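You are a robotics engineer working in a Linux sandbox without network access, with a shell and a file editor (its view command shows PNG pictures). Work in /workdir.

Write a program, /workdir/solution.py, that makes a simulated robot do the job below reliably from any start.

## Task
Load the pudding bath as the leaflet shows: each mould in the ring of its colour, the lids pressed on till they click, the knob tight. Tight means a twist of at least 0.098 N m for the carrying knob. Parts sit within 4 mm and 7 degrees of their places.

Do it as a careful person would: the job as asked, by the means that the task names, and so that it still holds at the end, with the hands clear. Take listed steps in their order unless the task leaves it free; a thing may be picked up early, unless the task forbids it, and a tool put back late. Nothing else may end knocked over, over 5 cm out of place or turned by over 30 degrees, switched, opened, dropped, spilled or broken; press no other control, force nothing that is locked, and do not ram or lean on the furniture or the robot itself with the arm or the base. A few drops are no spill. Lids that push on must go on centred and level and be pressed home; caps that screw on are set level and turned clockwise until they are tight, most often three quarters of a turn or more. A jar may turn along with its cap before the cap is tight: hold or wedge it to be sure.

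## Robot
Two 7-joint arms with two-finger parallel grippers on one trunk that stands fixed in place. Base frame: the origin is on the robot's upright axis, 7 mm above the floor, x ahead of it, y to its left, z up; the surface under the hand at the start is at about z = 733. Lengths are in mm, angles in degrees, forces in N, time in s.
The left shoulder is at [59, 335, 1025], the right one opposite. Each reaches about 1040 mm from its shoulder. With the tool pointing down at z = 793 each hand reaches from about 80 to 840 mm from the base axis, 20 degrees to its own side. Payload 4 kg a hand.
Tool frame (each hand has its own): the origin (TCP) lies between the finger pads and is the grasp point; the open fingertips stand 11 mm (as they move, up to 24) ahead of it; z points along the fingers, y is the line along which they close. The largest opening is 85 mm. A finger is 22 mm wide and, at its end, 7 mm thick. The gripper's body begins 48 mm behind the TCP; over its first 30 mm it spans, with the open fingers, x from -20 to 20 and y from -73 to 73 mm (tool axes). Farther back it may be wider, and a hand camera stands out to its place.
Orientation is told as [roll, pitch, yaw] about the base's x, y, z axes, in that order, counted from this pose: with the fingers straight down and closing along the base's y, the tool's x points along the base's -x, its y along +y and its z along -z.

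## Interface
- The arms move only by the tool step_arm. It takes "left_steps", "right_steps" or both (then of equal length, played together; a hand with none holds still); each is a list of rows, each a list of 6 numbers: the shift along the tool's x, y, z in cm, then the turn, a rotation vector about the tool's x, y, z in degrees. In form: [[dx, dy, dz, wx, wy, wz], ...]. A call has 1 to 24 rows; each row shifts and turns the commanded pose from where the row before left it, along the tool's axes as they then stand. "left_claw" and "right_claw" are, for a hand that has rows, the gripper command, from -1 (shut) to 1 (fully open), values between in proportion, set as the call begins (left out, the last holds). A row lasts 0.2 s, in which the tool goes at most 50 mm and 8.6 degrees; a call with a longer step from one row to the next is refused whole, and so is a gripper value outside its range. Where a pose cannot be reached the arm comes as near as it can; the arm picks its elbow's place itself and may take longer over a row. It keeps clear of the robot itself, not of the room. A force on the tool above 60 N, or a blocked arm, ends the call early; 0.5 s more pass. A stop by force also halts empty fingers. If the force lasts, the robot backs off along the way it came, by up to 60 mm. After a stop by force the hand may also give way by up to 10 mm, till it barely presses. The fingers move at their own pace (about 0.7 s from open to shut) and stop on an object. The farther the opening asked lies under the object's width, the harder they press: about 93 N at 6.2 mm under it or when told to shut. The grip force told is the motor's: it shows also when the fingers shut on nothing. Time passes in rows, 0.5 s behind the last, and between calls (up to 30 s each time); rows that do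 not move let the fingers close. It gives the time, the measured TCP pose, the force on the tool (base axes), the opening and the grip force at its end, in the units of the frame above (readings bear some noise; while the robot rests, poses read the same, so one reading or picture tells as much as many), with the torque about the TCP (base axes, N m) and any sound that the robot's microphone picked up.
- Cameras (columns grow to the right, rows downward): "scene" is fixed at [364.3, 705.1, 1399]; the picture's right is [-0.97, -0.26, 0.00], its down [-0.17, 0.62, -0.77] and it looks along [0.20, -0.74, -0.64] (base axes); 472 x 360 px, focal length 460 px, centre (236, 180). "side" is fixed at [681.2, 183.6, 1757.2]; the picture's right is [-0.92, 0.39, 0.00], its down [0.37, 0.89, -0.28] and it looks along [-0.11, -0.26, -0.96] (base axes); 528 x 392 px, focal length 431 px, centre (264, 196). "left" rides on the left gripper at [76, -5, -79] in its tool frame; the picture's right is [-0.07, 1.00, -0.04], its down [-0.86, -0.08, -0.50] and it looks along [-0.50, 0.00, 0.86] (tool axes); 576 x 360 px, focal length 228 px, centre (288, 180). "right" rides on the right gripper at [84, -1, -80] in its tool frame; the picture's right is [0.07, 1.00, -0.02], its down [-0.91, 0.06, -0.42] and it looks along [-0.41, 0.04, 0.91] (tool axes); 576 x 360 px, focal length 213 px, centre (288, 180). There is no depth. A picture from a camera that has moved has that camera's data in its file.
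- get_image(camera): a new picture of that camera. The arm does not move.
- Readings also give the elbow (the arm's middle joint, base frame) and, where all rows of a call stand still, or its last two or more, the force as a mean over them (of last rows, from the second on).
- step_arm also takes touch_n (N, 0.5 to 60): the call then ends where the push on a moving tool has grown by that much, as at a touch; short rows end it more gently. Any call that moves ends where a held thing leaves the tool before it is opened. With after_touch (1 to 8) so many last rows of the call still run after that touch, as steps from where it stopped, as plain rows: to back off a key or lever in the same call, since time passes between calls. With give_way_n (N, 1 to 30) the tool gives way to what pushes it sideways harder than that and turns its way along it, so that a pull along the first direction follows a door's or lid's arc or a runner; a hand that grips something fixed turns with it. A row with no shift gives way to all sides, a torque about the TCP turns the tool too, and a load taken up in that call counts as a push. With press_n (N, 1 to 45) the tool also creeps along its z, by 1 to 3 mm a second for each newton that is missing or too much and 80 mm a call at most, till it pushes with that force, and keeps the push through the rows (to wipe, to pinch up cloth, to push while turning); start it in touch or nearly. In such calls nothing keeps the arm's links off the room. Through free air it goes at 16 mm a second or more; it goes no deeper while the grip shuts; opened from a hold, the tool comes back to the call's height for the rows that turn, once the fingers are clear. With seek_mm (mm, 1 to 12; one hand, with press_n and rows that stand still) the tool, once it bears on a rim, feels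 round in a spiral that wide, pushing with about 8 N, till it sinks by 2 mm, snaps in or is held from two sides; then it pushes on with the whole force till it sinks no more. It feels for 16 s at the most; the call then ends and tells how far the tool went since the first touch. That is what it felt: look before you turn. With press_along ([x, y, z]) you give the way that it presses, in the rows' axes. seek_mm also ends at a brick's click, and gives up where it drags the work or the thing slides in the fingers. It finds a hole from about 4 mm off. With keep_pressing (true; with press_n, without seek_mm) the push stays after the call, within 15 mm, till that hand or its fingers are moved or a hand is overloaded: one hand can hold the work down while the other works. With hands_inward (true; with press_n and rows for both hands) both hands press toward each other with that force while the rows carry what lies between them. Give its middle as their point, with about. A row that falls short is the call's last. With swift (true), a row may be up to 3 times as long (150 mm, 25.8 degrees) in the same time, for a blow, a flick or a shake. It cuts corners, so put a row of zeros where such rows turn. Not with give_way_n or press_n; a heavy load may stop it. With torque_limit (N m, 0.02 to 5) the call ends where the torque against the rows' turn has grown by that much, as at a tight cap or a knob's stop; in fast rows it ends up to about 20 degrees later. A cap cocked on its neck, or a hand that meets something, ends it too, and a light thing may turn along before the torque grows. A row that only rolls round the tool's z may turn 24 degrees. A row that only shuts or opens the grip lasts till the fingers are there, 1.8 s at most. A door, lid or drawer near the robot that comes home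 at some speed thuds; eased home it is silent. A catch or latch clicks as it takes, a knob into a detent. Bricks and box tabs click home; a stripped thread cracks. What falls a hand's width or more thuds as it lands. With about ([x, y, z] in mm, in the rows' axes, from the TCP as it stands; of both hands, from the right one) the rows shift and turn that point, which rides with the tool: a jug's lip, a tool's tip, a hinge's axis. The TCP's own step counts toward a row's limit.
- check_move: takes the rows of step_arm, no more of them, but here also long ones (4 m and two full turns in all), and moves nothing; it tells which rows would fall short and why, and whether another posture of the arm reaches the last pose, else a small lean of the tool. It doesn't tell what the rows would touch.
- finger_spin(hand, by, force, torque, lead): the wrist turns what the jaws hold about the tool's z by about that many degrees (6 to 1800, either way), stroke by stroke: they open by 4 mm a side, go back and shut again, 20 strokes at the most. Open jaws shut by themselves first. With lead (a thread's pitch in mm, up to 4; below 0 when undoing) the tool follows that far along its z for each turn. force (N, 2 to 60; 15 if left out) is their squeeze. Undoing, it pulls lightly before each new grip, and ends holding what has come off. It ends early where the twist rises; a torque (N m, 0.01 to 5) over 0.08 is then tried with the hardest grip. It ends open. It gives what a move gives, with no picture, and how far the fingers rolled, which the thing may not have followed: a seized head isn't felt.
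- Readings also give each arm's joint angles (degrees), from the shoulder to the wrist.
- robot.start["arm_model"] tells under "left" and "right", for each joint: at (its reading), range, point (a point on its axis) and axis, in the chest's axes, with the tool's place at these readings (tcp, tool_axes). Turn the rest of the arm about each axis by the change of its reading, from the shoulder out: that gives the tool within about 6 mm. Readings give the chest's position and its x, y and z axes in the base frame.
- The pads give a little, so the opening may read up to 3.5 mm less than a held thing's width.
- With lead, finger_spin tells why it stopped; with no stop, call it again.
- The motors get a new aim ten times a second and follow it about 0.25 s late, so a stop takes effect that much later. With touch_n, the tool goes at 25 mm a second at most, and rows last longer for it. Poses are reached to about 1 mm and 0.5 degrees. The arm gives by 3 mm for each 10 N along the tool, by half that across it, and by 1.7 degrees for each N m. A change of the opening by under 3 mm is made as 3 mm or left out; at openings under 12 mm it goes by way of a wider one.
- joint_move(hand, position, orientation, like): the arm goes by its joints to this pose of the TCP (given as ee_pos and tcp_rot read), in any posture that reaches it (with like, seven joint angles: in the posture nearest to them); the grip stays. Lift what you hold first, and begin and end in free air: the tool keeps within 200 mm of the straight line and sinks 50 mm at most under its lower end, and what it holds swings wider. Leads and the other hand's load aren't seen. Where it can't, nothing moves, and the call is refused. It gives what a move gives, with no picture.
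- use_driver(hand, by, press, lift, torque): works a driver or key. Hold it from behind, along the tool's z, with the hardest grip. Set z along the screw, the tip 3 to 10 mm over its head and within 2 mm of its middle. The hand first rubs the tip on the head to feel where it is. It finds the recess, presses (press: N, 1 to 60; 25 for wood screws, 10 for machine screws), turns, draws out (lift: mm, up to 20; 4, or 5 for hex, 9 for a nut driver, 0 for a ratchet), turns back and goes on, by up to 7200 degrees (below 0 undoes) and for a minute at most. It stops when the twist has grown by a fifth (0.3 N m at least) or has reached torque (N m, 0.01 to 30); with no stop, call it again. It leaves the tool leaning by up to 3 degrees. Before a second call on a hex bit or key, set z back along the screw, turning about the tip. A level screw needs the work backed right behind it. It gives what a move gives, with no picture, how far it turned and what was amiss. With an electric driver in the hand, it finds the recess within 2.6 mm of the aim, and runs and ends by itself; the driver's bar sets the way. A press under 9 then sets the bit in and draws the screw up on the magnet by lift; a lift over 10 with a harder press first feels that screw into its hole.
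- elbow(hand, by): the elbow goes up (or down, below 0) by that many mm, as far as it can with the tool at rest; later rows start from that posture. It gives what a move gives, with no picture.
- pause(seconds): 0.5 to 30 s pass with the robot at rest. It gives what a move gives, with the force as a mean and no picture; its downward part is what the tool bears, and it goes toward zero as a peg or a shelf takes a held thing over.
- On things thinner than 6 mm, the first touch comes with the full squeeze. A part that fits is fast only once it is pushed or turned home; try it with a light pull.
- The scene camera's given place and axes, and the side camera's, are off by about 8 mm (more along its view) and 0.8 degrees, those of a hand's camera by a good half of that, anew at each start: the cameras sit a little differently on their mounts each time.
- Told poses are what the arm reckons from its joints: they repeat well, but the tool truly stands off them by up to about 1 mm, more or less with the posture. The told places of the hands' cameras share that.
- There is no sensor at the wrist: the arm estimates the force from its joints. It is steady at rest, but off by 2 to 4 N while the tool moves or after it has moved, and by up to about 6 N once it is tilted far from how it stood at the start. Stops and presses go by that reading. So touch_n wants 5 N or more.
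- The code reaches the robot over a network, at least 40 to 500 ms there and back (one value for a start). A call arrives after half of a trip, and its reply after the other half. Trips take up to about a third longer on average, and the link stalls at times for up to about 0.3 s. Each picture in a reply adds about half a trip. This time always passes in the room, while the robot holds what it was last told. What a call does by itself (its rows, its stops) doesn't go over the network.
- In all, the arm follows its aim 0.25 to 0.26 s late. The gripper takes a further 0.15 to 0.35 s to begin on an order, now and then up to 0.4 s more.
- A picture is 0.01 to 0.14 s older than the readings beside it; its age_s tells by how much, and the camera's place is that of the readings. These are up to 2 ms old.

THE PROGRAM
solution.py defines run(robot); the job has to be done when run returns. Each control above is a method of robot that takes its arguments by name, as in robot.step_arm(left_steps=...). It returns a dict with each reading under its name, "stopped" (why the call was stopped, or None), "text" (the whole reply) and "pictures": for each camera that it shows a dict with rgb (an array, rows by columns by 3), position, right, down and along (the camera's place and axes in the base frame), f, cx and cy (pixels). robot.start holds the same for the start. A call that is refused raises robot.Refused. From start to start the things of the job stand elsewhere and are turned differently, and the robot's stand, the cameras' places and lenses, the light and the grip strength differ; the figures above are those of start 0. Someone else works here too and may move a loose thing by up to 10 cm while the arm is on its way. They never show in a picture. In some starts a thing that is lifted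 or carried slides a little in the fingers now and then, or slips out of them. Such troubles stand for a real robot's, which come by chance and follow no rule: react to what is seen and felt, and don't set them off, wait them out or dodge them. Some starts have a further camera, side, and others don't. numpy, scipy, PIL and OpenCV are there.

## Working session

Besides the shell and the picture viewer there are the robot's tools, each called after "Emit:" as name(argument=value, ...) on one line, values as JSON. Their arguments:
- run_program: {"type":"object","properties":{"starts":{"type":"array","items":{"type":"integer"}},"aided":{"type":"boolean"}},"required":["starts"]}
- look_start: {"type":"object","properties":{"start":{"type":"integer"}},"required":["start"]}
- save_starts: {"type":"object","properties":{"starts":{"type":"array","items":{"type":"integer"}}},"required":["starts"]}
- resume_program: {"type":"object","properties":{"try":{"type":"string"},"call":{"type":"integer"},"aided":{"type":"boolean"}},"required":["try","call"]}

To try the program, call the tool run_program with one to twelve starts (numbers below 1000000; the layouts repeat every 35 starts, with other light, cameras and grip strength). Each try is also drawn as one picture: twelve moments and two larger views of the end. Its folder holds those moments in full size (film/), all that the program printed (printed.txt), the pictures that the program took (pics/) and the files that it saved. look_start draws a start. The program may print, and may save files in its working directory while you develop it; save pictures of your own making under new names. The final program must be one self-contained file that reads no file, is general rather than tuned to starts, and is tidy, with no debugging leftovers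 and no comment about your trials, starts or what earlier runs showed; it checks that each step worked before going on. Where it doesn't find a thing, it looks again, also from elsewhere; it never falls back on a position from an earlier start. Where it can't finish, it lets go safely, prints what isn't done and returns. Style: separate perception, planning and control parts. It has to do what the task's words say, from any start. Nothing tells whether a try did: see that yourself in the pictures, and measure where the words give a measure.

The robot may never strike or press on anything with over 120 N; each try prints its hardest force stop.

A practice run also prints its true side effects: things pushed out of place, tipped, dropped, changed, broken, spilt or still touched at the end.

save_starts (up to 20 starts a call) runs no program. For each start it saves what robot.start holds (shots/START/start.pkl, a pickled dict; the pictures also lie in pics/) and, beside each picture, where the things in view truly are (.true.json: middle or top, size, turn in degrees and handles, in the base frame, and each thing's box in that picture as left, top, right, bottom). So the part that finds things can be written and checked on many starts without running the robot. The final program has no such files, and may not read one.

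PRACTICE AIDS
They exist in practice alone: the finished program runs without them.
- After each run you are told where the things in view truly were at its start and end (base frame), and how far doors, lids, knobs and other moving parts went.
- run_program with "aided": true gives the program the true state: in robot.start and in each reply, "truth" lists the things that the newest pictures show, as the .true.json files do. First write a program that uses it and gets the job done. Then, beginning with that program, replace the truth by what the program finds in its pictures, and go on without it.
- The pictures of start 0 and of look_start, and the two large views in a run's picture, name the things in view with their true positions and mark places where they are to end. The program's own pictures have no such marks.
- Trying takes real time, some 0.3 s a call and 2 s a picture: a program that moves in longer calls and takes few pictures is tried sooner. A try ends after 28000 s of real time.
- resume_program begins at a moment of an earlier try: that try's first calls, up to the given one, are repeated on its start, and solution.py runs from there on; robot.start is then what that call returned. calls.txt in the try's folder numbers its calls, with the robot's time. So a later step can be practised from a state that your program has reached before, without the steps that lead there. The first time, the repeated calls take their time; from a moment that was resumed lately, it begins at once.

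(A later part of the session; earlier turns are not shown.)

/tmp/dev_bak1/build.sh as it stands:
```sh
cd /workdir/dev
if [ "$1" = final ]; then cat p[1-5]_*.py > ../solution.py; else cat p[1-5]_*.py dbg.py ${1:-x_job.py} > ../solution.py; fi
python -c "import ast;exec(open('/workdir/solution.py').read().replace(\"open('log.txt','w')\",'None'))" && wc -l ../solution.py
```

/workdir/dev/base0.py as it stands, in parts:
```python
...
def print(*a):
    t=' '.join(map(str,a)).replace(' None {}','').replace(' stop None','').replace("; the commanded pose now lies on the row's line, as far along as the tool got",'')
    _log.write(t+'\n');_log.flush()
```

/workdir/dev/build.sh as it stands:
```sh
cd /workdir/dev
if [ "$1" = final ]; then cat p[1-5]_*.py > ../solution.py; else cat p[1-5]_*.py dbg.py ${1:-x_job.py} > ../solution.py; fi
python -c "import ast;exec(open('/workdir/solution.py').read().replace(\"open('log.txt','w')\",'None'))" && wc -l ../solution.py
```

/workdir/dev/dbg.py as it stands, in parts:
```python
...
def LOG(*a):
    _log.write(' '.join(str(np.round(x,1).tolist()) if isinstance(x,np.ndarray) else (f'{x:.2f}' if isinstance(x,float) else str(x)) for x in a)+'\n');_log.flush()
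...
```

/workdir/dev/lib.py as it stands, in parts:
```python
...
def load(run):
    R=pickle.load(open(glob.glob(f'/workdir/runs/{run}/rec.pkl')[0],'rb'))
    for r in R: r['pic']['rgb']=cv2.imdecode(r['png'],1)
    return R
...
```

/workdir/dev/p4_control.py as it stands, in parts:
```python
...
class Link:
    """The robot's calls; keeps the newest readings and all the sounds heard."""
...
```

Emit:
run_program(starts=[141,142,143,144,145,146,147,148,149,150,151,152])

```text
start 141: the program ran to its end; ended at 1032 s after 532 calls; force stops 0; side effects: none; picture: runs/034_start141/film.png
truly, at the start (base frame, mm): black iron pan middle [650.0, -138.0, 753.0], turned -88.0 degrees; mould rack middle [769.0, -222.0, 780.0], turned -97.0 degrees; red pudding mould middle [547.0, -156.0, 758.0], turned -1.0 degrees; yellow pudding mould middle [753.0, 67.0, 758.0], turned 178.0 degrees; green pudding mould middle [478.0, -224.0, 758.0], turned -93.0 degrees; blue pudding mould middle [480.0, -402.0, 758.0], turned 151.0 degrees; mould lid middle [455.0, 85.0, 747.0], turned -6.0 degrees; mould lid middle [535.0, -288.0, 747.0], turned 176.0 degrees; mould lid middle [645.0, -368.0, 747.0], turned -97.0 degrees; mould lid middle [841.0, -399.0, 747.0], turned 18.0 degrees; carrying knob middle [581.0, 99.0, 747.0], turned 101.0 degrees; lime pick middle [535.0, -468.0, 767.0], turned -98.0 degrees; lime pick middle [589.0, -476.0, 767.0], turned -98.0 degrees; tasting spoon middle [529.0, -518.0, 780.0], turned -99.0 degrees; lime pick middle [642.0, -484.0, 767.0], turned -98.0 degrees; tasting spoon middle [582.0, -526.0, 780.0], turned -99.0 degrees
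truly, at the end (base frame, mm): black iron pan middle [650.0, -138.0, 753.0], turned -88.0 degrees; mould rack middle [650.0, -138.0, 786.0], turned -88.0 degrees; red pudding mould middle [645.0, -27.0, 770.0], turned 5.0 degrees; yellow pudding mould middle [649.0, -92.0, 770.0], turned 111.0 degrees; green pudding mould middle [652.0, -185.0, 770.0], turned -70.0 degrees; blue pudding mould middle [655.0, -249.0, 770.0], turned -162.0 degrees; mould lid middle [645.0, -27.0, 800.0], turned -9.0 degrees; mould lid middle [649.0, -92.0, 800.0], turned -152.0 degrees; mould lid middle [652.0, -185.0, 800.0], turned -53.0 degrees; mould lid middle [655.0, -249.0, 800.0], turned 25.0 degrees; carrying knob middle [650.0, -138.0, 833.0], turned -56.0 degrees; lime pick middle [535.0, -468.0, 767.0], turned -98.0 degrees; tasting spoon middle [529.0, -518.0, 780.0], turned -99.0 degrees; lime pick middle [589.0, -476.0, 767.0], turned -98.0 degrees; tasting spoon middle [582.0, -526.0, 780.0], turned -99.0 degrees; spoon caddy middle [586.0, -498.0, 744.0], turned -99.0 degrees
The pudding bath is loaded.

start 142: the program ran to its end; ended at 55 s after 29 calls; force stops 0; side effects: none; picture: runs/034_start142/film.png
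truly, at the start (base frame, mm): black iron pan middle [594.0, 108.0, 766.0], turned -85.0 degrees; mould rack middle [752.0, 146.0, 792.0], turned -84.0 degrees; red pudding mould middle [503.0, 58.0, 770.0], turned 2.0 degrees; yellow pudding mould middle [507.0, -29.0, 770.0], turned 164.0 degrees; green pudding mould middle [371.0, 290.0, 770.0], turned -5.0 degrees; blue pudding mould middle [430.0, 195.0, 770.0], turned 115.0 degrees; mould lid middle [733.0, 375.0, 759.0], turned 93.0 degrees; mould lid middle [550.0, 362.0, 759.0], turned -67.0 degrees; mould lid middle [526.0, -186.0, 759.0], turned 106.0 degrees; mould lid middle [703.0, -110.0, 759.0], turned 53.0 degrees; carrying knob middle [859.0, -116.0, 760.0], turned -39.0 degrees; lime pick middle [648.0, -235.0, 782.0], turned -82.0 degrees; tasting spoon middle [656.0, -287.0, 795.0], turned -82.0 degrees; lime pick middle [704.0, -227.0, 782.0], turned -82.0 degrees; orange pudding pot middle [569.0, -379.0, 772.0], turned -27.0 degrees; tasting spoon middle [713.0, -280.0, 795.0], turned -82.0 degrees
truly, at the end (base frame, mm): black iron pan middle [594.0, 108.0, 766.0], turned -85.0 degrees; mould rack middle [752.0, 146.0, 792.0], turned -84.0 degrees; red pudding mould middle [503.0, 58.0, 770.0], turned 2.0 degrees; yellow pudding mould middle [507.0, -29.0, 770.0], turned 164.0 degrees; green pudding mould middle [371.0, 290.0, 770.0], turned -5.0 degrees; blue pudding mould middle [430.0, 195.0, 770.0], turned 115.0 degrees; mould lid middle [733.0, 375.0, 759.0], turned 93.0 degrees; mould lid middle [550.0, 362.0, 759.0], turned -67.0 degrees; mould lid middle [526.0, -186.0, 759.0], turned 106.0 degrees; mould lid middle [703.0, -110.0, 759.0], turned 53.0 degrees; carrying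 knob middle [859.0, -116.0, 760.0], turned -39.0 degrees; orange pudding pot middle [569.0, -379.0, 772.0], turned -27.0 degrees; tasting spoon middle [656.0, -287.0, 795.0], turned -82.0 degrees; lime pick middle [648.0, -235.0, 782.0], turned -82.0 degrees; tasting spoon middle [713.0, -280.0, 795.0], turned -82.0 degrees; lime pick middle [704.0, -227.0, 782.0], turned -82.0 degrees
Mishap: the left hand was stopped on its way.
Mishap: the left hand was stopped on its way.
Mishap: the left hand was stopped on its way.
Mishap: the left hand was stopped on its way.
Mishap: the left hand was stopped on its way.
Mishap: the left hand was stopped on its way.
Mishap: the left hand was stopped on its way.
Mishap: the left hand was stopped on its way.
Not done: rack into the pan; red mould into its ring; yellow mould into its ring; green mould into its ring; blue mould into its ring; lid onto the red mould; lid onto the yellow mould; lid onto the green mould; lid onto the blue mould; knob onto the post; knob tight; rack square in the pan.

start 143: the program ran to its end; ended at 948 s after 461 calls; force stops 0; side effects: none; picture: runs/034_start143/film.png
truly, at the start (base frame, mm): black iron pan middle [698.0, 3.0, 771.0], turned -90.0 degrees; mould rack middle [838.0, -49.0, 801.0], turned -79.0 degrees; red pudding mould middle [533.0, -187.0, 776.0], turned -176.0 degrees; yellow pudding mould middle [545.0, 78.0, 776.0], turned -77.0 degrees; green pudding mould middle [496.0, -105.0, 776.0], turned -21.0 degrees; blue pudding mould middle [553.0, 160.0, 776.0], turned 118.0 degrees; mould lid middle [782.0, 275.0, 763.0], turned -169.0 degrees; mould lid middle [641.0, 231.0, 763.0], turned 90.0 degrees; mould lid middle [601.0, -86.0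, 763.0], turned -50.0 degrees; mould lid middle [748.0, -258.0, 763.0], turned -31.0 degrees; carrying knob middle [662.0, -289.0, 764.0], turned -116.0 degrees; lime pick middle [647.0, -376.0, 783.0], turned -80.0 degrees; lime pick middle [699.0, -368.0, 783.0], turned -80.0 degrees; tasting spoon middle [655.0, -428.0, 796.0], turned -80.0 degrees; tasting spoon middle [709.0, -419.0, 796.0], turned -80.0 degrees; lime pick middle [754.0, -358.0, 783.0], turned -80.0 degrees
truly, at the end (base frame, mm): black iron pan middle [698.0, 1.0, 771.0], turned -90.0 degrees; mould rack middle [698.0, 1.0, 807.0], turned -90.0 degrees; red pudding mould middle [697.0, 125.0, 790.0], turned -154.0 degrees; yellow pudding mould middle [697.0, 53.0, 790.0], turned -81.0 degrees; green pudding mould middle [697.0, -52.0, 790.0], turned -7.0 degrees; blue pudding mould middle [698.0, -123.0, 790.0], turned 115.0 degrees; mould lid middle [698.0, -123.0, 823.0], turned 165.0 degrees; mould lid middle [697.0, 125.0, 823.0], turned 82.0 degrees; mould lid middle [697.0, 53.0, 823.0], turned -65.0 degrees; mould lid middle [697.0, -52.0, 823.0], turned 3.0 degrees; carrying knob middle [698.0, 1.0, 860.0], turned 62.0 degrees; lime pick middle [647.0, -376.0, 783.0], turned -80.0 degrees; orange pudding pot middle [665.0, -551.0, 776.0], turned -107.0 degrees; spoon caddy middle [704.0, -391.0, 759.0], turned -80.0 degrees; lime pick middle [754.0, -358.0, 783.0], turned -80.0 degrees; tasting spoon middle [764.0, -409.0, 796.0], turned -80.0 degrees
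The pudding bath is loaded.

start 144: the program ran to its end; ended at 1488 s after 682 calls; force stops 0; side effects: none; picture: runs/034_start144/film.png
truly, at the start (base frame, mm): black iron pan middle [670.0, -91.0, 768.0], turned -91.0 degrees; mould rack middle [774.0, -56.0, 797.0], turned -90.0 degrees; red pudding mould middle [525.0, -119.0, 773.0], turned 145.0 degrees; yellow pudding mould middle [517.0, -251.0, 773.0], turned 85.0 degrees; green pudding mould middle [526.0, -30.0, 773.0], turned -1.0 degrees; blue pudding mould middle [405.0, -63.0, 773.0], turned 159.0 degrees; mould lid middle [437.0, 107.0, 761.0], turned -33.0 degrees; mould lid middle [784.0, 164.0, 761.0], turned -180.0 degrees; mould lid middle [784.0, -282.0, 761.0], turned -17.0 degrees; mould lid middle [821.0, -378.0, 761.0], turned 46.0 degrees; carrying knob middle [693.0, -350.0, 761.0], turned -6.0 degrees; lime pick middle [609.0, -438.0, 780.0], turned -86.0 degrees; tasting spoon middle [613.0, -488.0, 793.0], turned -86.0 degrees; lime pick middle [663.0, -435.0, 780.0], turned -86.0 degrees; tasting spoon middle [667.0, -485.0, 793.0], turned -86.0 degrees; lime pick middle [717.0, -432.0, 780.0], turned -86.0 degrees
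truly, at the end (base frame, mm): black iron pan middle [670.0, -91.0, 768.0], turned -91.0 degrees; mould rack middle [670.0, -91.0, 803.0], turned -92.0 degrees; red pudding mould middle [673.0, 30.0, 786.0], turned 158.0 degrees; yellow pudding mould middle [671.0, -40.0, 786.0], turned 121.0 degrees; green pudding mould middle [668.0, -141.0, 786.0], turned 7.0 degrees; blue pudding mould middle [667.0, -210.0, 786.0], turned 160.0 degrees; mould lid middle [667.0, -210.0, 818.0], turned -73.0 degrees; mould lid middle [673.0, 30.0, 818.0], turned 154.0 degrees; mould lid middle [671.0, -40.0, 818.0], turned 39.0 degrees; mould lid middle [668.0, -141.0, 818.0], turned 113.0 degrees; carrying knob middle [670.0, -91.0, 854.0], turned 44.0 degrees; lime pick middle [609.0, -438.0, 780.0], turned -86.0 degrees; tasting spoon middle [613.0, -488.0, 793.0], turned -86.0 degrees; lime pick middle [663.0, -435.0, 780.0], turned -86.0 degrees; orange pudding pot middle [567.0, -601.0, 774.0], turned -53.0 degrees; tasting spoon middle [667.0, -485.0, 793.0], turned -86.0 degrees
The pudding bath is loaded.

start 145: the program ran to its end; ended at 928 s after 452 calls; force stops 0; side effects: none; picture: runs/034_start145/film.png
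truly, at the start (base frame, mm): black iron pan middle [683.0, 43.0, 757.0], turned -97.0 degrees; mould rack middle [789.0, 8.0, 784.0], turned -99.0 degrees; red pudding mould middle [448.0, 19.0, 762.0], turned -11.0 degrees; yellow pudding mould middle [584.0, 50.0, 762.0], turned 91.0 degrees; green pudding mould middle [672.0, -184.0, 762.0], turned 72.0 degrees; blue pudding mould middle [564.0, -159.0, 762.0], turned 28.0 degrees; mould lid middle [431.0, 199.0, 750.0], turned 1.0 degrees; mould lid middle [562.0, 207.0, 750.0], turned 75.0 degrees; mould lid middle [471.0, -73.0, 750.0], turned 139.0 degrees; mould lid middle [588.0, -234.0, 750.0], turned -109.0 degrees; carrying knob middle [590.0, -39.0, 751.0], turned -8.0 degrees; lime pick middle [587.0, -339.0, 772.0], turned -96.0 degrees; tasting spoon middle [583.0, -390.0, 785.0], turned -96.0 degrees; lime pick middle [642.0, -344.0, 772.0], turned -96.0 degrees; tasting spoon middle [638.0, -396.0, 785.0], turned -96.0 degrees; spoon caddy middle [641.0, -367.0, 748.0], turned -96.0 degrees
truly, at the end (base frame, mm): black iron pan middle [681.0, 43.0, 757.0], turned -97.0 degrees; mould rack middle [680.0, 43.0, 790.0], turned -98.0 degrees; red pudding mould middle [694.0, 153.0, 774.0], turned 12.0 degrees; yellow pudding mould middle [687.0, 91.0, 774.0], turned 69.0 degrees; green pudding mould middle [674.0, -3.0, 774.0], turned 91.0 degrees; blue pudding mould middle [667.0, -68.0, 774.0], turned 40.0 degrees; mould lid middle [667.0, -68.0, 804.0], turned -27.0 degrees; mould lid middle [694.0, 153.0, 804.0], turned 80.0 degrees; mould lid middle [687.0, 91.0, 804.0], turned 137.0 degrees; mould lid middle [674.0, -3.0, 804.0], turned -80.0 degrees; carrying knob middle [680.0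, 43.0, 837.0], turned 4.0 degrees; orange pudding pot middle [478.0, -504.0, 765.0], turned -115.0 degrees; tasting spoon middle [583.0, -390.0, 785.0], turned -96.0 degrees; lime pick middle [587.0, -339.0, 772.0], turned -96.0 degrees; tasting spoon middle [638.0, -396.0, 785.0], turned -96.0 degrees; lime pick middle [642.0, -344.0, 772.0], turned -96.0 degrees
The pudding bath is loaded.

start 146: the program ran to its end; ended at 1121 s after 487 calls; force stops 0; side effects: none; picture: runs/034_start146/film.png
truly, at the start (base frame, mm): black iron pan middle [641.0, 24.0, 760.0], turned -80.0 degrees; mould rack middle [757.0, 21.0, 786.0], turned -85.0 degrees; red pudding mould middle [445.0, 55.0, 764.0], turned 95.0 degrees; yellow pudding mould middle [629.0, 284.0, 764.0], turned 29.0 degrees; green pudding mould middle [493.0, -160.0, 764.0], turned -171.0 degrees; blue pudding mould middle [378.0, -68.0, 764.0], turned 70.0 degrees; mould lid middle [496.0, 169.0, 753.0], turned 94.0 degrees; mould lid middle [739.0, 217.0, 753.0], turned -153.0 degrees; mould lid middle [689.0, -205.0, 753.0], turned 146.0 degrees; mould lid middle [508.0, -90.0, 753.0], turned 34.0 degrees; carrying knob middle [529.0, 25.0, 754.0], turned 78.0 degrees; lime pick middle [573.0, -290.0, 774.0], turned -118.0 degrees; tasting spoon middle [548.0, -338.0, 787.0], turned -118.0 degrees; lime pick middle [621.0, -316.0, 774.0], turned -118.0 degrees; tasting spoon middle [596.0, -363.0, 787.0], turned -118.0 degrees; lime pick middle [669.0, -341.0, 774.0], turned -118.0 degrees
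truly, at the end (base frame, mm): black iron pan middle [641.0, 24.0, 760.0], turned -80.0 degrees; mould rack middle [639.0, 25.0, 792.0], turned -81.0 degrees; red pudding mould middle [623.0, 134.0, 776.0], turned 96.0 degrees; yellow pudding mould middle [633.0, 70.0, 776.0], turned 3.0 degrees; green pudding mould middle [648.0, -22.0, 776.0], turned -144.0 degrees; blue pudding mould middle [657.0, -83.0, 776.0], turned 80.0 degrees; mould lid middle [623.0, 134.0, 806.0], turned 91.0 degrees; mould lid middle [633.0, 70.0, 806.0], turned -139.0 degrees; mould lid middle [657.0, -83.0, 806.0], turned 157.0 degrees; mould lid middle [648.0, -22.0, 806.0], turned 61.0 degrees; carrying knob middle [639.0, 25.0, 839.0], turned 65.0 degrees; orange pudding pot middle [453.0, -502.0, 769.0], turned -74.0 degrees; tasting spoon middle [548.0, -338.0, 787.0], turned -118.0 degrees; tasting spoon middle [596.0, -363.0, 787.0], turned -118.0 degrees; lime pick middle [573.0, -290.0, 774.0], turned -118.0 degrees; lime pick middle [621.0, -316.0, 774.0], turned -118.0 degrees
The pudding bath is loaded.

start 147: the program ran to its end; ended at 1246 s after 640 calls; force stops 0; side effects: none; picture: runs/034_start147/film.png
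truly, at the start (base frame, mm): black iron pan middle [677.0, 49.0, 767.0], turned -99.0 degrees; mould rack middle [813.0, 30.0, 796.0], turned -90.0 degrees; red pudding mould middle [831.0, -242.0, 772.0], turned -89.0 degrees; yellow pudding mould middle [464.0, -35.0, 772.0], turned 122.0 degrees; green pudding mould middle [509.0, 167.0, 772.0], turned -149.0 degrees; blue pudding mould middle [527.0, 65.0, 772.0], turned -90.0 degrees; mould lid middle [763.0, -190.0, 759.0], turned 116.0 degrees; mould lid middle [777.0, 270.0, 759.0], turned -150.0 degrees; mould lid middle [532.0, -241.0, 759.0], turned -5.0 degrees; mould lid middle [510.0, -115.0, 759.0], turned -128.0 degrees; carrying knob middle [545.0, 272.0, 760.0], turned 148.0 degrees; tasting spoon middle [619.0, -317.0, 794.0], turned -120.0 degrees; lime pick middle [647.0, -268.0, 781.0], turned -120.0 degrees; tasting spoon middle [668.0, -345.0, 794.0], turned -120.0 degrees; lime pick middle [694.0, -299.0, 781.0], turned -120.0 degrees; spoon caddy middle [683.0, -320.0, 756.0], turned -120.0 degrees
truly, at the end (base frame, mm): black iron pan middle [677.0, 49.0, 767.0], turned -99.0 degrees; mould rack middle [676.0, 47.0, 802.0], turned -99.0 degrees; red pudding mould middle [694.0, 167.0, 785.0], turned -33.0 degrees; yellow pudding mould middle [686.0, 97.0, 785.0], turned 120.0 degrees; green pudding mould middle [667.0, -2.0, 785.0], turned -178.0 degrees; blue pudding mould middle [659.0, -71.0, 785.0], turned -96.0 degrees; mould lid middle [667.0, -2.0, 818.0], turned 174.0 degrees; mould lid middle [694.0, 167.0, 818.0], turned -176.0 degrees; mould lid middle [659.0, -71.0, 818.0], turned -11.0 degrees; mould lid middle [686.0, 97.0, 818.0], turned -129.0 degrees; carrying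 knob middle [676.0, 47.0, 853.0], turned 115.0 degrees; orange pudding pot middle [549.0, -496.0, 773.0], turned -51.0 degrees; tasting spoon middle [619.0, -317.0, 794.0], turned -120.0 degrees; tasting spoon middle [668.0, -345.0, 794.0], turned -120.0 degrees; lime pick middle [647.0, -268.0, 781.0], turned -120.0 degrees; pink pudding pot middle [562.0, -643.0, 773.0], turned -42.0 degrees
Mishap: the views of the rack do not agree.
The pudding bath is loaded.

start 148: the program ran to its end; ended at 1121 s after 470 calls; force stops 0; side effects: none; picture: runs/034_start148/film.png
truly, at the start (base frame, mm): black iron pan middle [661.0, -6.0, 761.0], turned -84.0 degrees; mould rack middle [755.0, 4.0, 788.0], turned -83.0 degrees; red pudding mould middle [535.0, -6.0, 766.0], turned -100.0 degrees; yellow pudding mould middle [417.0, 62.0, 766.0], turned 147.0 degrees; green pudding mould middle [442.0, -151.0, 766.0], turned 42.0 degrees; blue pudding mould middle [631.0, 263.0, 766.0], turned 170.0 degrees; mould lid middle [517.0, 128.0, 755.0], turned -132.0 degrees; mould lid middle [553.0, -99.0, 755.0], turned 10.0 degrees; mould lid middle [656.0, -237.0, 755.0], turned -66.0 degrees; mould lid middle [445.0, -18.0, 755.0], turned 74.0 degrees; carrying knob middle [767.0, 277.0, 755.0], turned 29.0 degrees; lime pick middle [640.0, -382.0, 775.0], turned -78.0 degrees; lime pick middle [693.0, -371.0, 775.0], turned -78.0 degrees; tasting spoon middle [651.0, -434.0, 788.0], turned -78.0 degrees
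truly, at the end (base frame, mm): black iron pan middle [661.0, -6.0, 761.0], turned -84.0 degrees; mould rack middle [660.0, -6.0, 793.0], turned -84.0 degrees; red pudding mould middle [649.0, 104.0, 778.0], turned -92.0 degrees; yellow pudding mould middle [657.0, 41.0, 778.0], turned 150.0 degrees; green pudding mould middle [665.0, -52.0, 778.0], turned 78.0 degrees; blue pudding mould middle [672.0, -116.0, 778.0], turned 142.0 degrees; mould lid middle [649.0, 104.0, 808.0], turned -135.0 degrees; mould lid middle [657.0, 41.0, 808.0], turned 13.0 degrees; mould lid middle [665.0, -52.0, 808.0], turned -32.0 degrees; mould lid middle [672.0, -116.0, 808.0], turned 53.0 degrees; carrying knob middle [660.0, -6.0, 840.0], turned 86.0 degrees; orange pudding pot middle [490.0, -572.0, 766.0], turned -73.0 degrees; lime pick middle [640.0, -382.0, 775.0], turned -78.0 degrees; tasting spoon middle [651.0, -434.0, 788.0], turned -78.0 degrees; pink pudding pot middle [539.0, -624.0, 766.0], turned -94.0 degrees; lime pick middle [693.0, -371.0, 775.0], turned -78.0 degrees
The pudding bath is loaded.

start 149: the program ran to its end; ended at 998 s after 500 calls; force stops 0; side effects: none; picture: runs/034_start149/film.png
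truly, at the start (base frame, mm): black iron pan middle [622.0, -50.0, 751.0], turned -83.0 degrees; mould rack middle [732.0, 10.0, 781.0], turned 92.0 degrees; red pudding mould middle [445.0, -17.0, 756.0], turned 155.0 degrees; yellow pudding mould middle [347.0, -297.0, 756.0], turned 169.0 degrees; green pudding mould middle [447.0, 204.0, 756.0], turned -5.0 degrees; blue pudding mould middle [346.0, -6.0, 756.0], turned 84.0 degrees; mould lid middle [446.0, 98.0, 744.0], turned -144.0 degrees; mould lid middle [587.0, 226.0, 744.0], turned -56.0 degrees; mould lid middle [499.0, -195.0, 744.0], turned 178.0 degrees; mould lid middle [561.0, -315.0, 744.0], turned 176.0 degrees; carrying knob middle [855.0, -357.0, 744.0], turned 85.0 degrees; lime pick middle [558.0, -401.0, 763.0], turned -87.0 degrees; lime pick middle [613.0, -399.0, 763.0], turned -87.0 degrees; tasting spoon middle [561.0, -456.0, 776.0], turned -87.0 degrees; lime pick middle [665.0, -398.0, 763.0], turned -87.0 degrees; tasting spoon middle [615.0, -453.0, 776.0], turned -87.0 degrees
truly, at the end (base frame, mm): black iron pan middle [622.0, -50.0, 751.0], turned -83.0 degrees; mould rack middle [621.0, -50.0, 787.0], turned -84.0 degrees; red pudding mould middle [606.0, 73.0, 770.0], turned 169.0 degrees; yellow pudding mould middle [616.0, 2.0, 770.0], turned -149.0 degrees; green pudding mould middle [627.0, -102.0, 770.0], turned -3.0 degrees; blue pudding mould middle [636.0, -173.0, 770.0], turned 79.0 degrees; mould lid middle [616.0, 2.0, 803.0], turned -143.0 degrees; mould lid middle [606.0, 73.0, 803.0], turned -62.0 degrees; mould lid middle [627.0, -102.0, 803.0], turned -149.0 degrees; mould lid middle [636.0, -173.0, 803.0], turned 161.0 degrees; carrying knob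 middle [621.0, -50.0, 840.0], turned -76.0 degrees; lime pick middle [558.0, -401.0, 763.0], turned -87.0 degrees; tasting spoon middle [561.0, -456.0, 776.0], turned -87.0 degrees; lime pick middle [613.0, -399.0, 763.0], turned -87.0 degrees; tasting spoon middle [615.0, -453.0, 776.0], turned -87.0 degrees; spoon caddy middle [614.0, -425.0, 739.0], turned -87.0 degrees
The pudding bath is loaded.

start 150: the program ran to its end; ended at 1002 s after 527 calls; force stops 0; side effects: none; picture: runs/034_start150/film.png
truly, at the start (base frame, mm): black iron pan middle [647.0, -66.0, 754.0], turned -84.0 degrees; mould rack middle [785.0, -73.0, 783.0], turned -95.0 degrees; red pudding mould middle [553.0, -49.0, 759.0], turned -30.0 degrees; yellow pudding mould middle [434.0, -79.0, 759.0], turned 130.0 degrees; green pudding mould middle [591.0, 181.0, 759.0], turned 9.0 degrees; blue pudding mould middle [756.0, -347.0, 759.0], turned 174.0 degrees; mould lid middle [461.0, 70.0, 747.0], turned 74.0 degrees; mould lid middle [745.0, 142.0, 747.0], turned -17.0 degrees; mould lid middle [543.0, -174.0, 747.0], turned 37.0 degrees; mould lid middle [654.0, -331.0, 747.0], turned -128.0 degrees; carrying knob middle [548.0, -238.0, 748.0], turned -36.0 degrees; lime pick middle [552.0, -421.0, 769.0], turned -95.0 degrees; lime pick middle [609.0, -426.0, 769.0], turned -95.0 degrees; tasting spoon middle [548.0, -474.0, 782.0], turned -95.0 degrees; lime pick middle [665.0, -431.0, 769.0], turned -95.0 degrees; tasting spoon middle [605.0, -479.0, 782.0], turned -95.0 degrees
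truly, at the end (base frame, mm): black iron pan middle [647.0, -66.0, 754.0], turned -84.0 degrees; mould rack middle [647.0, -67.0, 789.0], turned -84.0 degrees; red pudding mould middle [633.0, 51.0, 772.0], turned -18.0 degrees; yellow pudding mould middle [642.0, -18.0, 772.0], turned 139.0 degrees; green pudding mould middle [652.0, -116.0, 772.0], turned -30.0 degrees; blue pudding mould middle [660.0, -184.0, 772.0], turned 136.0 degrees; mould lid middle [660.0, -184.0, 804.0], turned 47.0 degrees; mould lid middle [633.0, 51.0, 804.0], turned -24.0 degrees; mould lid middle [642.0, -18.0, 804.0], turned 61.0 degrees; mould lid middle [652.0, -116.0, 804.0], turned -78.0 degrees; carrying knob middle [647.0, -67.0, 839.0], turned 162.0 degrees; lime pick middle [552.0, -421.0, 769.0], turned -95.0 degrees; tasting spoon middle [548.0, -474.0, 782.0], turned -95.0 degrees; lime pick middle [609.0, -426.0, 769.0], turned -95.0 degrees; tasting spoon middle [605.0, -479.0, 782.0], turned -95.0 degrees; orange pudding pot middle [454.0, -593.0, 760.0], turned -55.0 degrees
Mishap: the red mould is not where it was.
The pudding bath is loaded.

start 151: the program ran to its end; ended at 1361 s after 743 calls; force stops 0; side effects: none; picture: runs/034_start151/film.png
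truly, at the start (base frame, mm): black iron pan middle [670.0, -38.0, 754.0], turned -84.0 degrees; mould rack middle [774.0, -3.0, 782.0], turned -88.0 degrees; red pudding mould middle [482.0, -183.0, 759.0], turned 42.0 degrees; yellow pudding mould middle [408.0, -265.0, 759.0], turned -68.0 degrees; green pudding mould middle [530.0, 207.0, 759.0], turned 105.0 degrees; blue pudding mould middle [435.0, 86.0, 759.0], turned -157.0 degrees; mould lid middle [440.0, -52.0, 747.0], turned -132.0 degrees; mould lid middle [621.0, 223.0, 747.0], turned 61.0 degrees; mould lid middle [556.0, -274.0, 747.0], turned -106.0 degrees; mould lid middle [779.0, -284.0, 747.0], turned -91.0 degrees; carrying knob middle [549.0, 65.0, 747.0], turned 62.0 degrees; lime pick middle [587.0, -418.0, 767.0], turned -55.0 degrees; lime pick middle [632.0, -386.0, 767.0], turned -55.0 degrees; lime pick middle [676.0, -356.0, 767.0], turned -55.0 degrees
truly, at the end (base frame, mm): black iron pan middle [670.0, -38.0, 754.0], turned -83.0 degrees; mould rack middle [669.0, -39.0, 788.0], turned -84.0 degrees; red pudding mould middle [657.0, 78.0, 771.0], turned 70.0 degrees; yellow pudding mould middle [664.0, 9.0, 771.0], turned -28.0 degrees; green pudding mould middle [674.0, -89.0, 771.0], turned 96.0 degrees; blue pudding mould middle [682.0, -155.0, 771.0], turned -163.0 degrees; mould lid middle [664.0, 9.0, 803.0], turned -122.0 degrees; mould lid middle [657.0, 78.0, 803.0], turned 39.0 degrees; mould lid middle [682.0, -155.0, 803.0], turned -101.0 degrees; mould lid middle [674.0, -89.0, 803.0], turned -60.0 degrees; carrying knob middle [669.0, -39.0, 837.0], turned 36.0 degrees; lime pick middle [587.0, -418.0, 767.0], turned -55.0 degrees; tasting spoon middle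 [618.0, -462.0, 780.0], turned -55.0 degrees; lime pick middle [632.0, -386.0, 767.0], turned -55.0 degrees; tasting spoon middle [663.0, -431.0, 780.0], turned -55.0 degrees; orange pudding pot middle [568.0, -584.0, 760.0], turned -94.0 degrees
The pudding bath is loaded.

start 152: the program ran to its end; ended at 1368 s after 720 calls; force stops 0; side effects: none; picture: runs/034_start152/film.png
truly, at the start (base frame, mm): black iron pan middle [686.0, -21.0, 757.0], turned -95.0 degrees; mould rack middle [807.0, -80.0, 784.0], turned -96.0 degrees; red pudding mould middle [481.0, 19.0, 762.0], turned -143.0 degrees; yellow pudding mould middle [754.0, -317.0, 762.0], turned -163.0 degrees; green pudding mould middle [545.0, 86.0, 762.0], turned -112.0 degrees; blue pudding mould middle [786.0, 142.0, 762.0], turned 55.0 degrees; mould lid middle [558.0, 209.0, 750.0], turned 142.0 degrees; mould lid middle [531.0, -164.0, 750.0], turned 23.0 degrees; mould lid middle [423.0, -155.0, 750.0], turned -63.0 degrees; mould lid middle [613.0, -336.0, 750.0], turned 172.0 degrees; carrying knob middle [763.0, 204.0, 751.0], turned -88.0 degrees; lime pick middle [539.0, -449.0, 772.0], turned -78.0 degrees; lime pick middle [598.0, -436.0, 772.0], turned -78.0 degrees; lime pick middle [652.0, -424.0, 772.0], turned -78.0 degrees; tasting spoon middle [552.0, -500.0, 785.0], turned -78.0 degrees; tasting spoon middle [607.0, -488.0, 785.0], turned -78.0 degrees
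truly, at the end (base frame, mm): black iron pan middle [686.0, -21.0, 757.0], turned -95.0 degrees; mould rack middle [684.0, -21.0, 790.0], turned -95.0 degrees; red pudding mould middle [693.0, 92.0, 774.0], turned -135.0 degrees; yellow pudding mould middle [688.0, 25.0, 774.0], turned -113.0 degrees; green pudding mould middle [679.0, -69.0, 774.0], turned -110.0 degrees; blue pudding mould middle [675.0, -133.0, 774.0], turned 27.0 degrees; mould lid middle [693.0, 92.0, 804.0], turned 140.0 degrees; mould lid middle [688.0, 25.0, 804.0], turned 43.0 degrees; mould lid middle [679.0, -69.0, 804.0], turned -51.0 degrees; mould lid middle [675.0, -133.0, 804.0], turned -161.0 degrees; carrying knob middle [684.0, -21.0, 837.0], turned -3.0 degrees; lime pick middle [539.0, -449.0, 772.0], turned -78.0 degrees; tasting spoon middle [552.0, -500.0, 785.0], turned -78.0 degrees; lime pick middle [598.0, -436.0, 772.0], turned -78.0 degrees; tasting spoon middle [607.0, -488.0, 785.0], turned -78.0 degrees; orange pudding pot middle [461.0, -595.0, 762.0], turned -123.0 degrees
The pudding bath is loaded.
```

```bash
cd /workdir/runs/034_start142; ls . pics film; cut -c1-260 calls.txt | head -40
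```

```text
.:
calls.txt
film
film.png
pics
printed.txt
solution.py

film:
00_0s.png
01_7s.png
02_13s.png
03_18s.png
04_24s.png
05_30s.png
06_30s.png
07_37s.png
08_43s.png
09_48s.png
10_54s.png
11_55s.png

pics:
000_left.json
000_left.png
000_right.json
000_right.png
000_scene.json
000_scene.png
000_side.json
000_side.png
007_left.json
007_left.png
010_left.json
010_left.png
014_left.json
014_left.png
018_left.json
018_left.png
022_left.json
022_left.png
025_left.json
025_left.png
029_left.json
029_left.png
033_left.json
033_left.png
1 3.3 s step_arm
2 6.5 s step_arm
3 10.0 s step_arm
4 13.2 s step_arm
5 13.6 s get_image
6 16.2 s step_arm
7 18.0 s step_arm
8 18.4 s get_image
9 20.2 s step_arm
10 22.1 s step_arm
11 22.4 s get_image
12 24.4 s step_arm
13 26.2 s step_arm
14 26.6 s get_image
15 28.5 s step_arm
16 30.4 s step_arm
17 30.8 s get_image
18 32.6 s step_arm
19 34.5 s step_arm
20 34.8 s get_image
21 36.6 s step_arm
22 38.5 s step_arm
23 38.8 s get_image
24 40.7 s step_arm
25 42.5 s step_arm
26 42.9 s get_image
27 44.9 s step_arm
28 48.0 s step_arm
29 54.5 s joint_move
```

View /workdir/runs/034_start142/film.png

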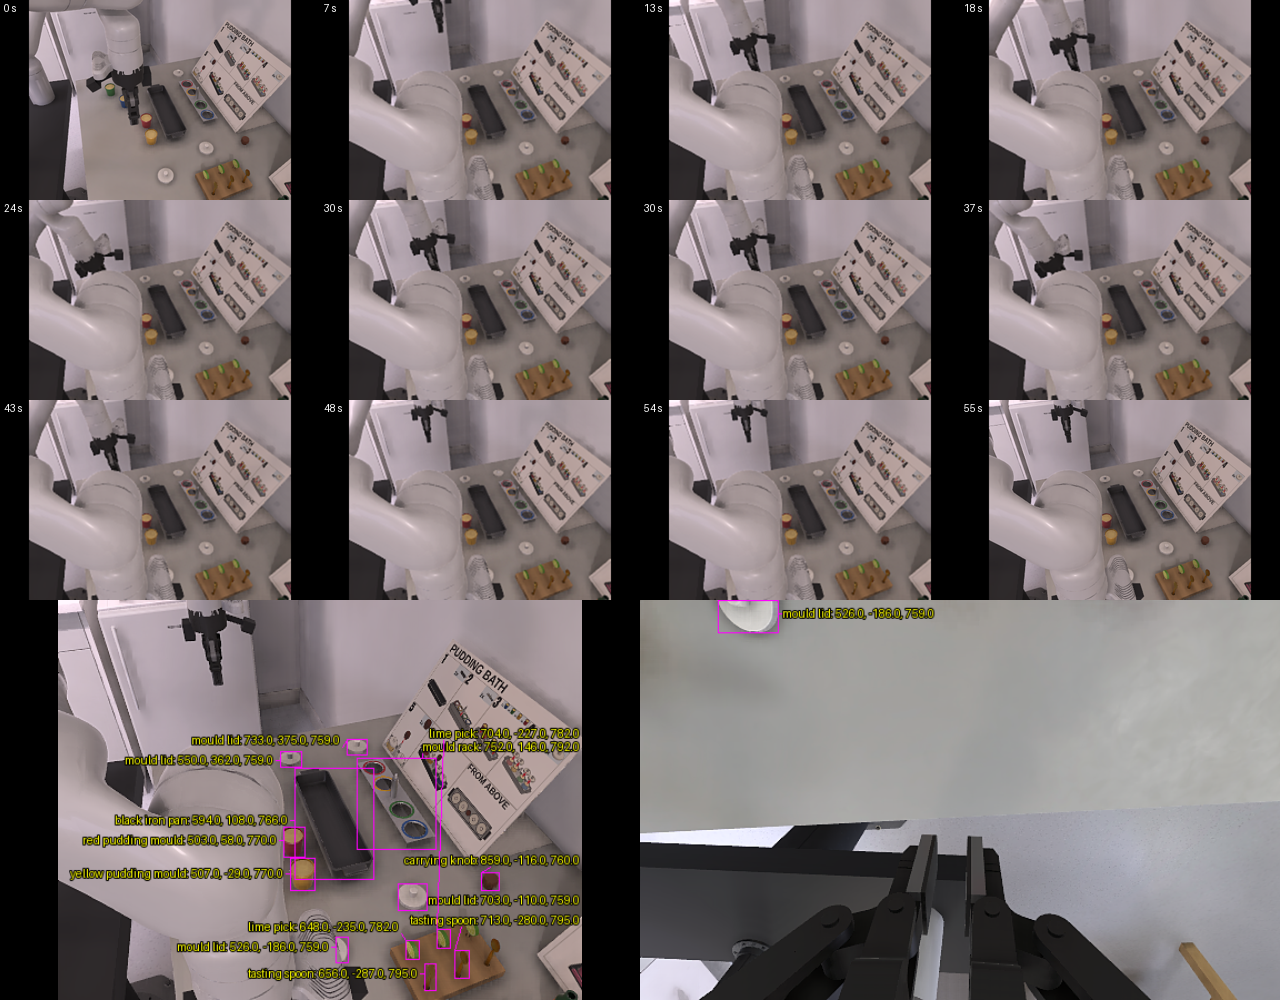

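```bash
cd /workdir/dev; cp x_job.py x_j.py; cat >> x_j.py <<'EOF'
_c2=Link.call
def _c3(self,name,**a):
    r=_c2(self,name,**a)
    if name!='get_image': LOG('      J',np.array(r['left_joint angles']),np.array(r['right_joint angles']),[x for x in r['text'].split('\n') if 'joints allow' in x])
    return r
Link.call=_c3
TRIES=2
EOF
sh build.sh x_j.py
```

```text
1996 ../solution.py
```

Emit:
run_program(starts=[142], aided=true)

```text
start 142: the program ran to its end; ended at 30 s after 11 calls; force stops 0; side effects: none; picture: runs/035_start142/film.png
truly, at the start (base frame, mm): black iron pan middle [594.0, 108.0, 766.0], turned -85.0 degrees; mould rack middle [752.0, 146.0, 792.0], turned -84.0 degrees; red pudding mould middle [503.0, 58.0, 770.0], turned 2.0 degrees; yellow pudding mould middle [507.0, -29.0, 770.0], turned 164.0 degrees; green pudding mould middle [371.0, 290.0, 770.0], turned -5.0 degrees; blue pudding mould middle [430.0, 195.0, 770.0], turned 115.0 degrees; mould lid middle [733.0, 375.0, 759.0], turned 93.0 degrees; mould lid middle [550.0, 362.0, 759.0], turned -67.0 degrees; mould lid middle [526.0, -186.0, 759.0], turned 106.0 degrees; mould lid middle [703.0, -110.0, 759.0], turned 53.0 degrees; carrying knob middle [859.0, -116.0, 760.0], turned -39.0 degrees; lime pick middle [648.0, -235.0, 782.0], turned -82.0 degrees; tasting spoon middle [656.0, -287.0, 795.0], turned -82.0 degrees; lime pick middle [704.0, -227.0, 782.0], turned -82.0 degrees; orange pudding pot middle [569.0, -379.0, 772.0], turned -27.0 degrees; tasting spoon middle [713.0, -280.0, 795.0], turned -82.0 degrees
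truly, at the end (base frame, mm): black iron pan middle [594.0, 108.0, 766.0], turned -85.0 degrees; mould rack middle [752.0, 146.0, 792.0], turned -84.0 degrees; red pudding mould middle [503.0, 58.0, 770.0], turned 2.0 degrees; yellow pudding mould middle [507.0, -29.0, 770.0], turned 164.0 degrees; green pudding mould middle [371.0, 290.0, 770.0], turned -5.0 degrees; blue pudding mould middle [430.0, 195.0, 770.0], turned 115.0 degrees; mould lid middle [733.0, 375.0, 759.0], turned 93.0 degrees; mould lid middle [550.0, 362.0, 759.0], turned -67.0 degrees; mould lid middle [526.0, -186.0, 759.0], turned 106.0 degrees; mould lid middle [703.0, -110.0, 759.0], turned 53.0 degrees; carrying knob middle [859.0, -116.0, 760.0], turned -39.0 degrees; orange pudding pot middle [569.0, -379.0, 772.0], turned -27.0 degrees; tasting spoon middle [656.0, -287.0, 795.0], turned -82.0 degrees; lime pick middle [648.0, -235.0, 782.0], turned -82.0 degrees; tasting spoon middle [713.0, -280.0, 795.0], turned -82.0 degrees; lime pick middle [704.0, -227.0, 782.0], turned -82.0 degrees
Mishap: the left hand was stopped on its way.
Mishap: the left hand was stopped on its way.
Not done: rack into the pan; red mould into its ring; yellow mould into its ring; green mould into its ring; blue mould into its ring; lid onto the red mould; lid onto the yellow mould; lid onto the green mould; lid onto the blue mould; knob onto the post; knob tight; rack square in the pan.
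calls 11 pics 2 cpu 0
```

Emit:
save_starts(starts=[142])

```text
shots/142: start.pkl, pics/000_scene.true.json, pics/000_right.true.json, pics/000_left.true.json, pics/000_side.true.json
```

```bash
cd /workdir/dev; cut -c1-330 ../runs/035_start142/log.txt; python - <<'EOF'
import pickle,glob
for d in sorted(glob.glob('/workdir/shots/*/start.pkl'),key=lambda d:int(d.split('/')[-2])):
    s=pickle.load(open(d,'rb'));print(d.split('/')[-2],[round(x) for x in s['left_joint angles']],[round(x) for x in s['right_joint angles']],[round(x) for x in s['left_ee_pos']],[round(x) for x in s['chest position']])
EOF
```

```text
>> survey
   #1 t3 r x13 [418.1, -278.3, 1013.3] h81.9 t0.3 F [0.4, 0.9, 1.3] Mz -0.10 gap 14.10 0.00  
      J [130.8, -43.6, 76.7, 88.7, 43.2, 100.0, 130.5] [-7.2, 10.5, -17.8, 101.7, 3.1, 68.3, 70.4] ["right joints allow a turn about the tool's z of: [250.0, -110.0]"]
   #2 t6 r x12 [399.7, -400.8, 990.0] h0.1 t-0.1 F [0.7, 1.9, 0.5] Mz -0.14 gap 14.10 0.10  
      J [130.8, -43.6, 76.7, 88.7, 43.2, 100.0, 130.5] [-13.0, 9.2, -1.1, 107.5, 0.1, 63.5, 12.0] ["right joints allow a turn about the tool's z of: [190.0, -170.0]"]
   #3 t10 l x13 [431.9, 208.0, 1036.9] h-82.2 t5.5 F [-1.5, 2.8, 0.4] Mz 0.26 gap 14.50 0.10  
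      J [137.6, -23.2, 104.6, 98.1, 19.1, 72.9, 45.9] [-12.9, 9.1, -1.1, 107.5, 0.2, 63.5, 12.0] ["left joints allow a turn about the tool's z of: [180.0, -240.0]"]
   #4 t13 l x12 [414.8, 129.9, 996.8] h-0.2 t10.1 F [-1.5, 2.9, 1.1] Mz 0.00 gap 14.50 0.00  
      J [169.1, -14.2, 129.6, 106.5, 20.1, 57.7, -47.5] [-12.9, 9.1, -1.1, 107.5, 0.2, 63.5, 12.0] ["left joints allow a turn about the tool's z of: [270.0, -130.0]"]
   #5 pic 0 left 
   #6 t16 l x6 [382.5, 34.6, 990.5] h0.5 t18.2 F [-2.2, 2.3, 0.5] Mz 0.04 gap 14.50 0.10  ['left hand out of reach, approached as far as the arm can: row 4 (row 4: joint 1 at its end (1 is at the should']
      J [175.6, -34.5, 96.2, 107.0, 55.2, 73.7, -96.5] [-12.9, 9.1, -1.1, 107.5, 0.2, 63.5, 12.0] ["left joints allow a turn about the tool's z of: [270.0, -80.0]"]
!! TROUBLE survey the left hand was stopped on its way
>> survey
   #7 t18 l x5 [415.9, 130.6, 997.5] h0.1 t9.9 F [-1.1, 1.7, -0.3] Mz 0.00 gap 14.50 0.00  
      J [154.0, -39.3, 86.2, 106.4, 49.8, 77.7, -79.4] [-12.9, 9.2, -1.1, 107.5, 0.2, 63.5, 11.9] ["left joints allow a turn about the tool's z of: [270.0, -130.0]"]
   #8 pic 1 left 
   #9 t20 l x6 [379.5, 33.6, 989.5] h-0.1 t18.0 F [-2.0, 2.0, -0.3] Mz 0.09 gap 14.50 0.00  ['left hand out of reach, approached as far as the arm can: row 4 (row 4: joint 1 at its end (1 is at the should']
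      J [175.6, -38.2, 92.0, 107.2, 58.1, 77.5, -99.2] [-12.9, 9.1, -1.1, 107.5, 0.2, 63.5, 12.0] ["left joints allow a turn about the tool's z of: [270.0, -80.0]"]
!! TROUBLE survey the left hand was stopped on its way
   #10 t23 l x11 [400.8, 400.4, 988.4] h0.1 t-0.1 F [-1.4, 2.3, 0.1] Mz 0.18 gap 14.50 0.10  
      J [115.3, -60.2, 66.1, 109.0, 53.4, 99.7, -54.0] [-12.9, 9.1, -1.1, 107.5, 0.2, 63.5, 11.9] ["left joints allow a turn about the tool's z of: [240.0, -180.0]"]
   #11 t30 l x0 [401.0, 400.9, 988.1] h0.0 t-0.1 F [0.0, 1.8, 0.2] Mz 0.10 gap 14.50 0.10 {'hand': 'left', 'position': [400.8, 400.4, 988.4], 'orientation': [0.2, -0.1, -179.9], 'like': [0.0, 20.0, 0.0, 110.0, 0.0, 50.0, 0.0]} 
      J [-9.0, 9.3, 3.5, 107.6, -0.7, 63.2, 12.8] [-12.9, 9.2, -1.1, 107.5, 0.2, 63.5, 12.0] []
  = untwist !! UNTWIST [ -9.   9.   4. 108.  -1.  63.  13.]
0 [-12, 29, -45, 83, 21, 76, 146] [-11, 31, -46, 83, 22, 76, 144] [504, 204, 1014] [0, 0, 1024]
1 [4, 34, -36, 74, 20, 78, 141] [37, 33, 66, 84, -30, 82, -151] [530, 120, 1001] [0, 0, 1025]
2 [-39, 26, -71, 84, 25, 87, 149] [16, 22, -22, 80, 8, 79, 142] [462, 287, 1079] [0, 0, 1025]
3 [12, 21, -26, 79, 9, 82, 142] [-22, 25, -48, 89, 19, 74, 151] [446, 108, 1066] [0, 0, 1025]
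4 [16, 35, -25, 58, 14, 90, 143] [-46, 37, -87, 92, 37, 87, 138] [539, 73, 1060] [0, 0, 1025]
5 [-11, 19, -30, 83, 9, 81, 161] [-30, 30, -69, 79, 28, 89, 144] [480, 255, 1067] [0, 0, 1025]
6 [-6, 33, -47, 75, 24, 82, 141] [-16, 32, -54, 83, 26, 78, 141] [519, 159, 1033] [0, 0, 1025]
7 [-2, 18, -39, 80, 12, 86, 143] [-17, 19, -54, 87, 15, 82, 142] [436, 146, 1095] [0, 0, 1025]
8 [-17, 25, -48, 79, 18, 84, 150] [-20, 18, -57, 89, 16, 81, 143] [493, 228, 1067] [0, 0, 1025]
9 [-9, 30, -42, 83, 21, 75, 145] [-18, 29, -48, 89, 22, 72, 146] [510, 188, 1002] [0, 0, 1025]
10 [2, 33, -34, 79, 19, 73, 143] [-35, 38, -77, 91, 37, 81, 135] [525, 141, 981] [0, 0, 1025]
11 [-16, 28, -48, 84, 21, 77, 147] [-22, 33, -62, 83, 29, 82, 140] [497, 220, 1020] [0, 0, 1025]
12 [-13, 28, -45, 82, 20, 78, 147] [-7, 34, -45, 83, 24, 74, 141] [502, 208, 1024] [0, 0, 1025]
13 [-16, 23, -33, 82, 13, 78, 162] [-6, 29, -42, 75, 19, 82, 146] [507, 281, 1040] [0, 0, 1025]
14 [-11, 30, -44, 84, 21, 75, 146] [-29, 34, -67, 88, 31, 79, 139] [506, 199, 1004] [0, 0, 1025]
15 [-23, 30, -62, 80, 27, 84, 143] [-15, 31, -49, 86, 24, 74, 143] [494, 226, 1053] [0, 0, 1025]
16 [-35, 36, -75, 91, 35, 80, 137] [2, 34, -38, 71, 20, 82, 141] [477, 261, 1011] [0, 0, 1025]
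17 [8, 23, -33, 83, 13, 77, 138] [-32, 39, -73, 82, 37, 86, 140] [448, 104, 1035] [0, 0, 1025]
18 [19, 36, -23, 52, 13, 94, 143] [-41, 33, -70, 87, 31, 82, 149] [540, 64, 1083] [0, 0, 1025]
19 [-9, 30, -45, 77, 21, 81, 144] [0, 20, -38, 83, 12, 82, 142] [512, 182, 1036] [0, 0, 1025]
35 [-22, 32, -55, 91, 27, 72, 142] [-32, 36, -74, 89, 35, 81, 136] [492, 232, 982] [0, 0, 1025]
36 [11, 37, -31, 70, 18, 78, 140] [-44, 33, -82, 88, 32, 88, 142] [536, 86, 989] [0, 0, 1025]
37 [22, 32, 47, 79, -24, 78, -155] [1, 18, -35, 80, 10, 86, 144] [556, 372, 1001] [0, 0, 1025]
38 [-2, 15, -34, 86, 8, 81, 148] [131, -30, 80, 92, 30, 93, 129] [427, 171, 1075] [0, 0, 1025]
44 [-1, 32, -40, 73, 20, 82, 143] [-40, 40, -84, 91, 40, 85, 133] [523, 147, 1031] [0, 0, 1025]
49 [-9, 34, -48, 80, 25, 77, 140] [-9, 17, -46, 82, 12, 86, 144] [517, 170, 999] [0, 0, 1025]
52 [12, 36, -30, 68, 17, 80, 140] [-30, 30, -68, 81, 28, 87, 144] [537, 82, 1006] [0, 0, 1025]
70 [-14, 24, -42, 83, 16, 79, 152] [-11, 30, -45, 83, 22, 76, 145] [492, 229, 1043] [0, 0, 1025]
87 [17, 35, -24, 60, 13, 88, 143] [43, 35, 80, 94, -35, 80, -139] [538, 73, 1050] [0, 0, 1025]
105 [0, 21, -39, 86, 14, 78, 140] [-29, 35, -69, 88, 33, 80, 138] [440, 134, 1046] [0, 0, 1025]
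142 [131, -44, 77, 89, 43, 100, 130] [0, 22, -39, 86, 14, 78, 140] [452, 302, 1083] [0, 0, 1025]
```

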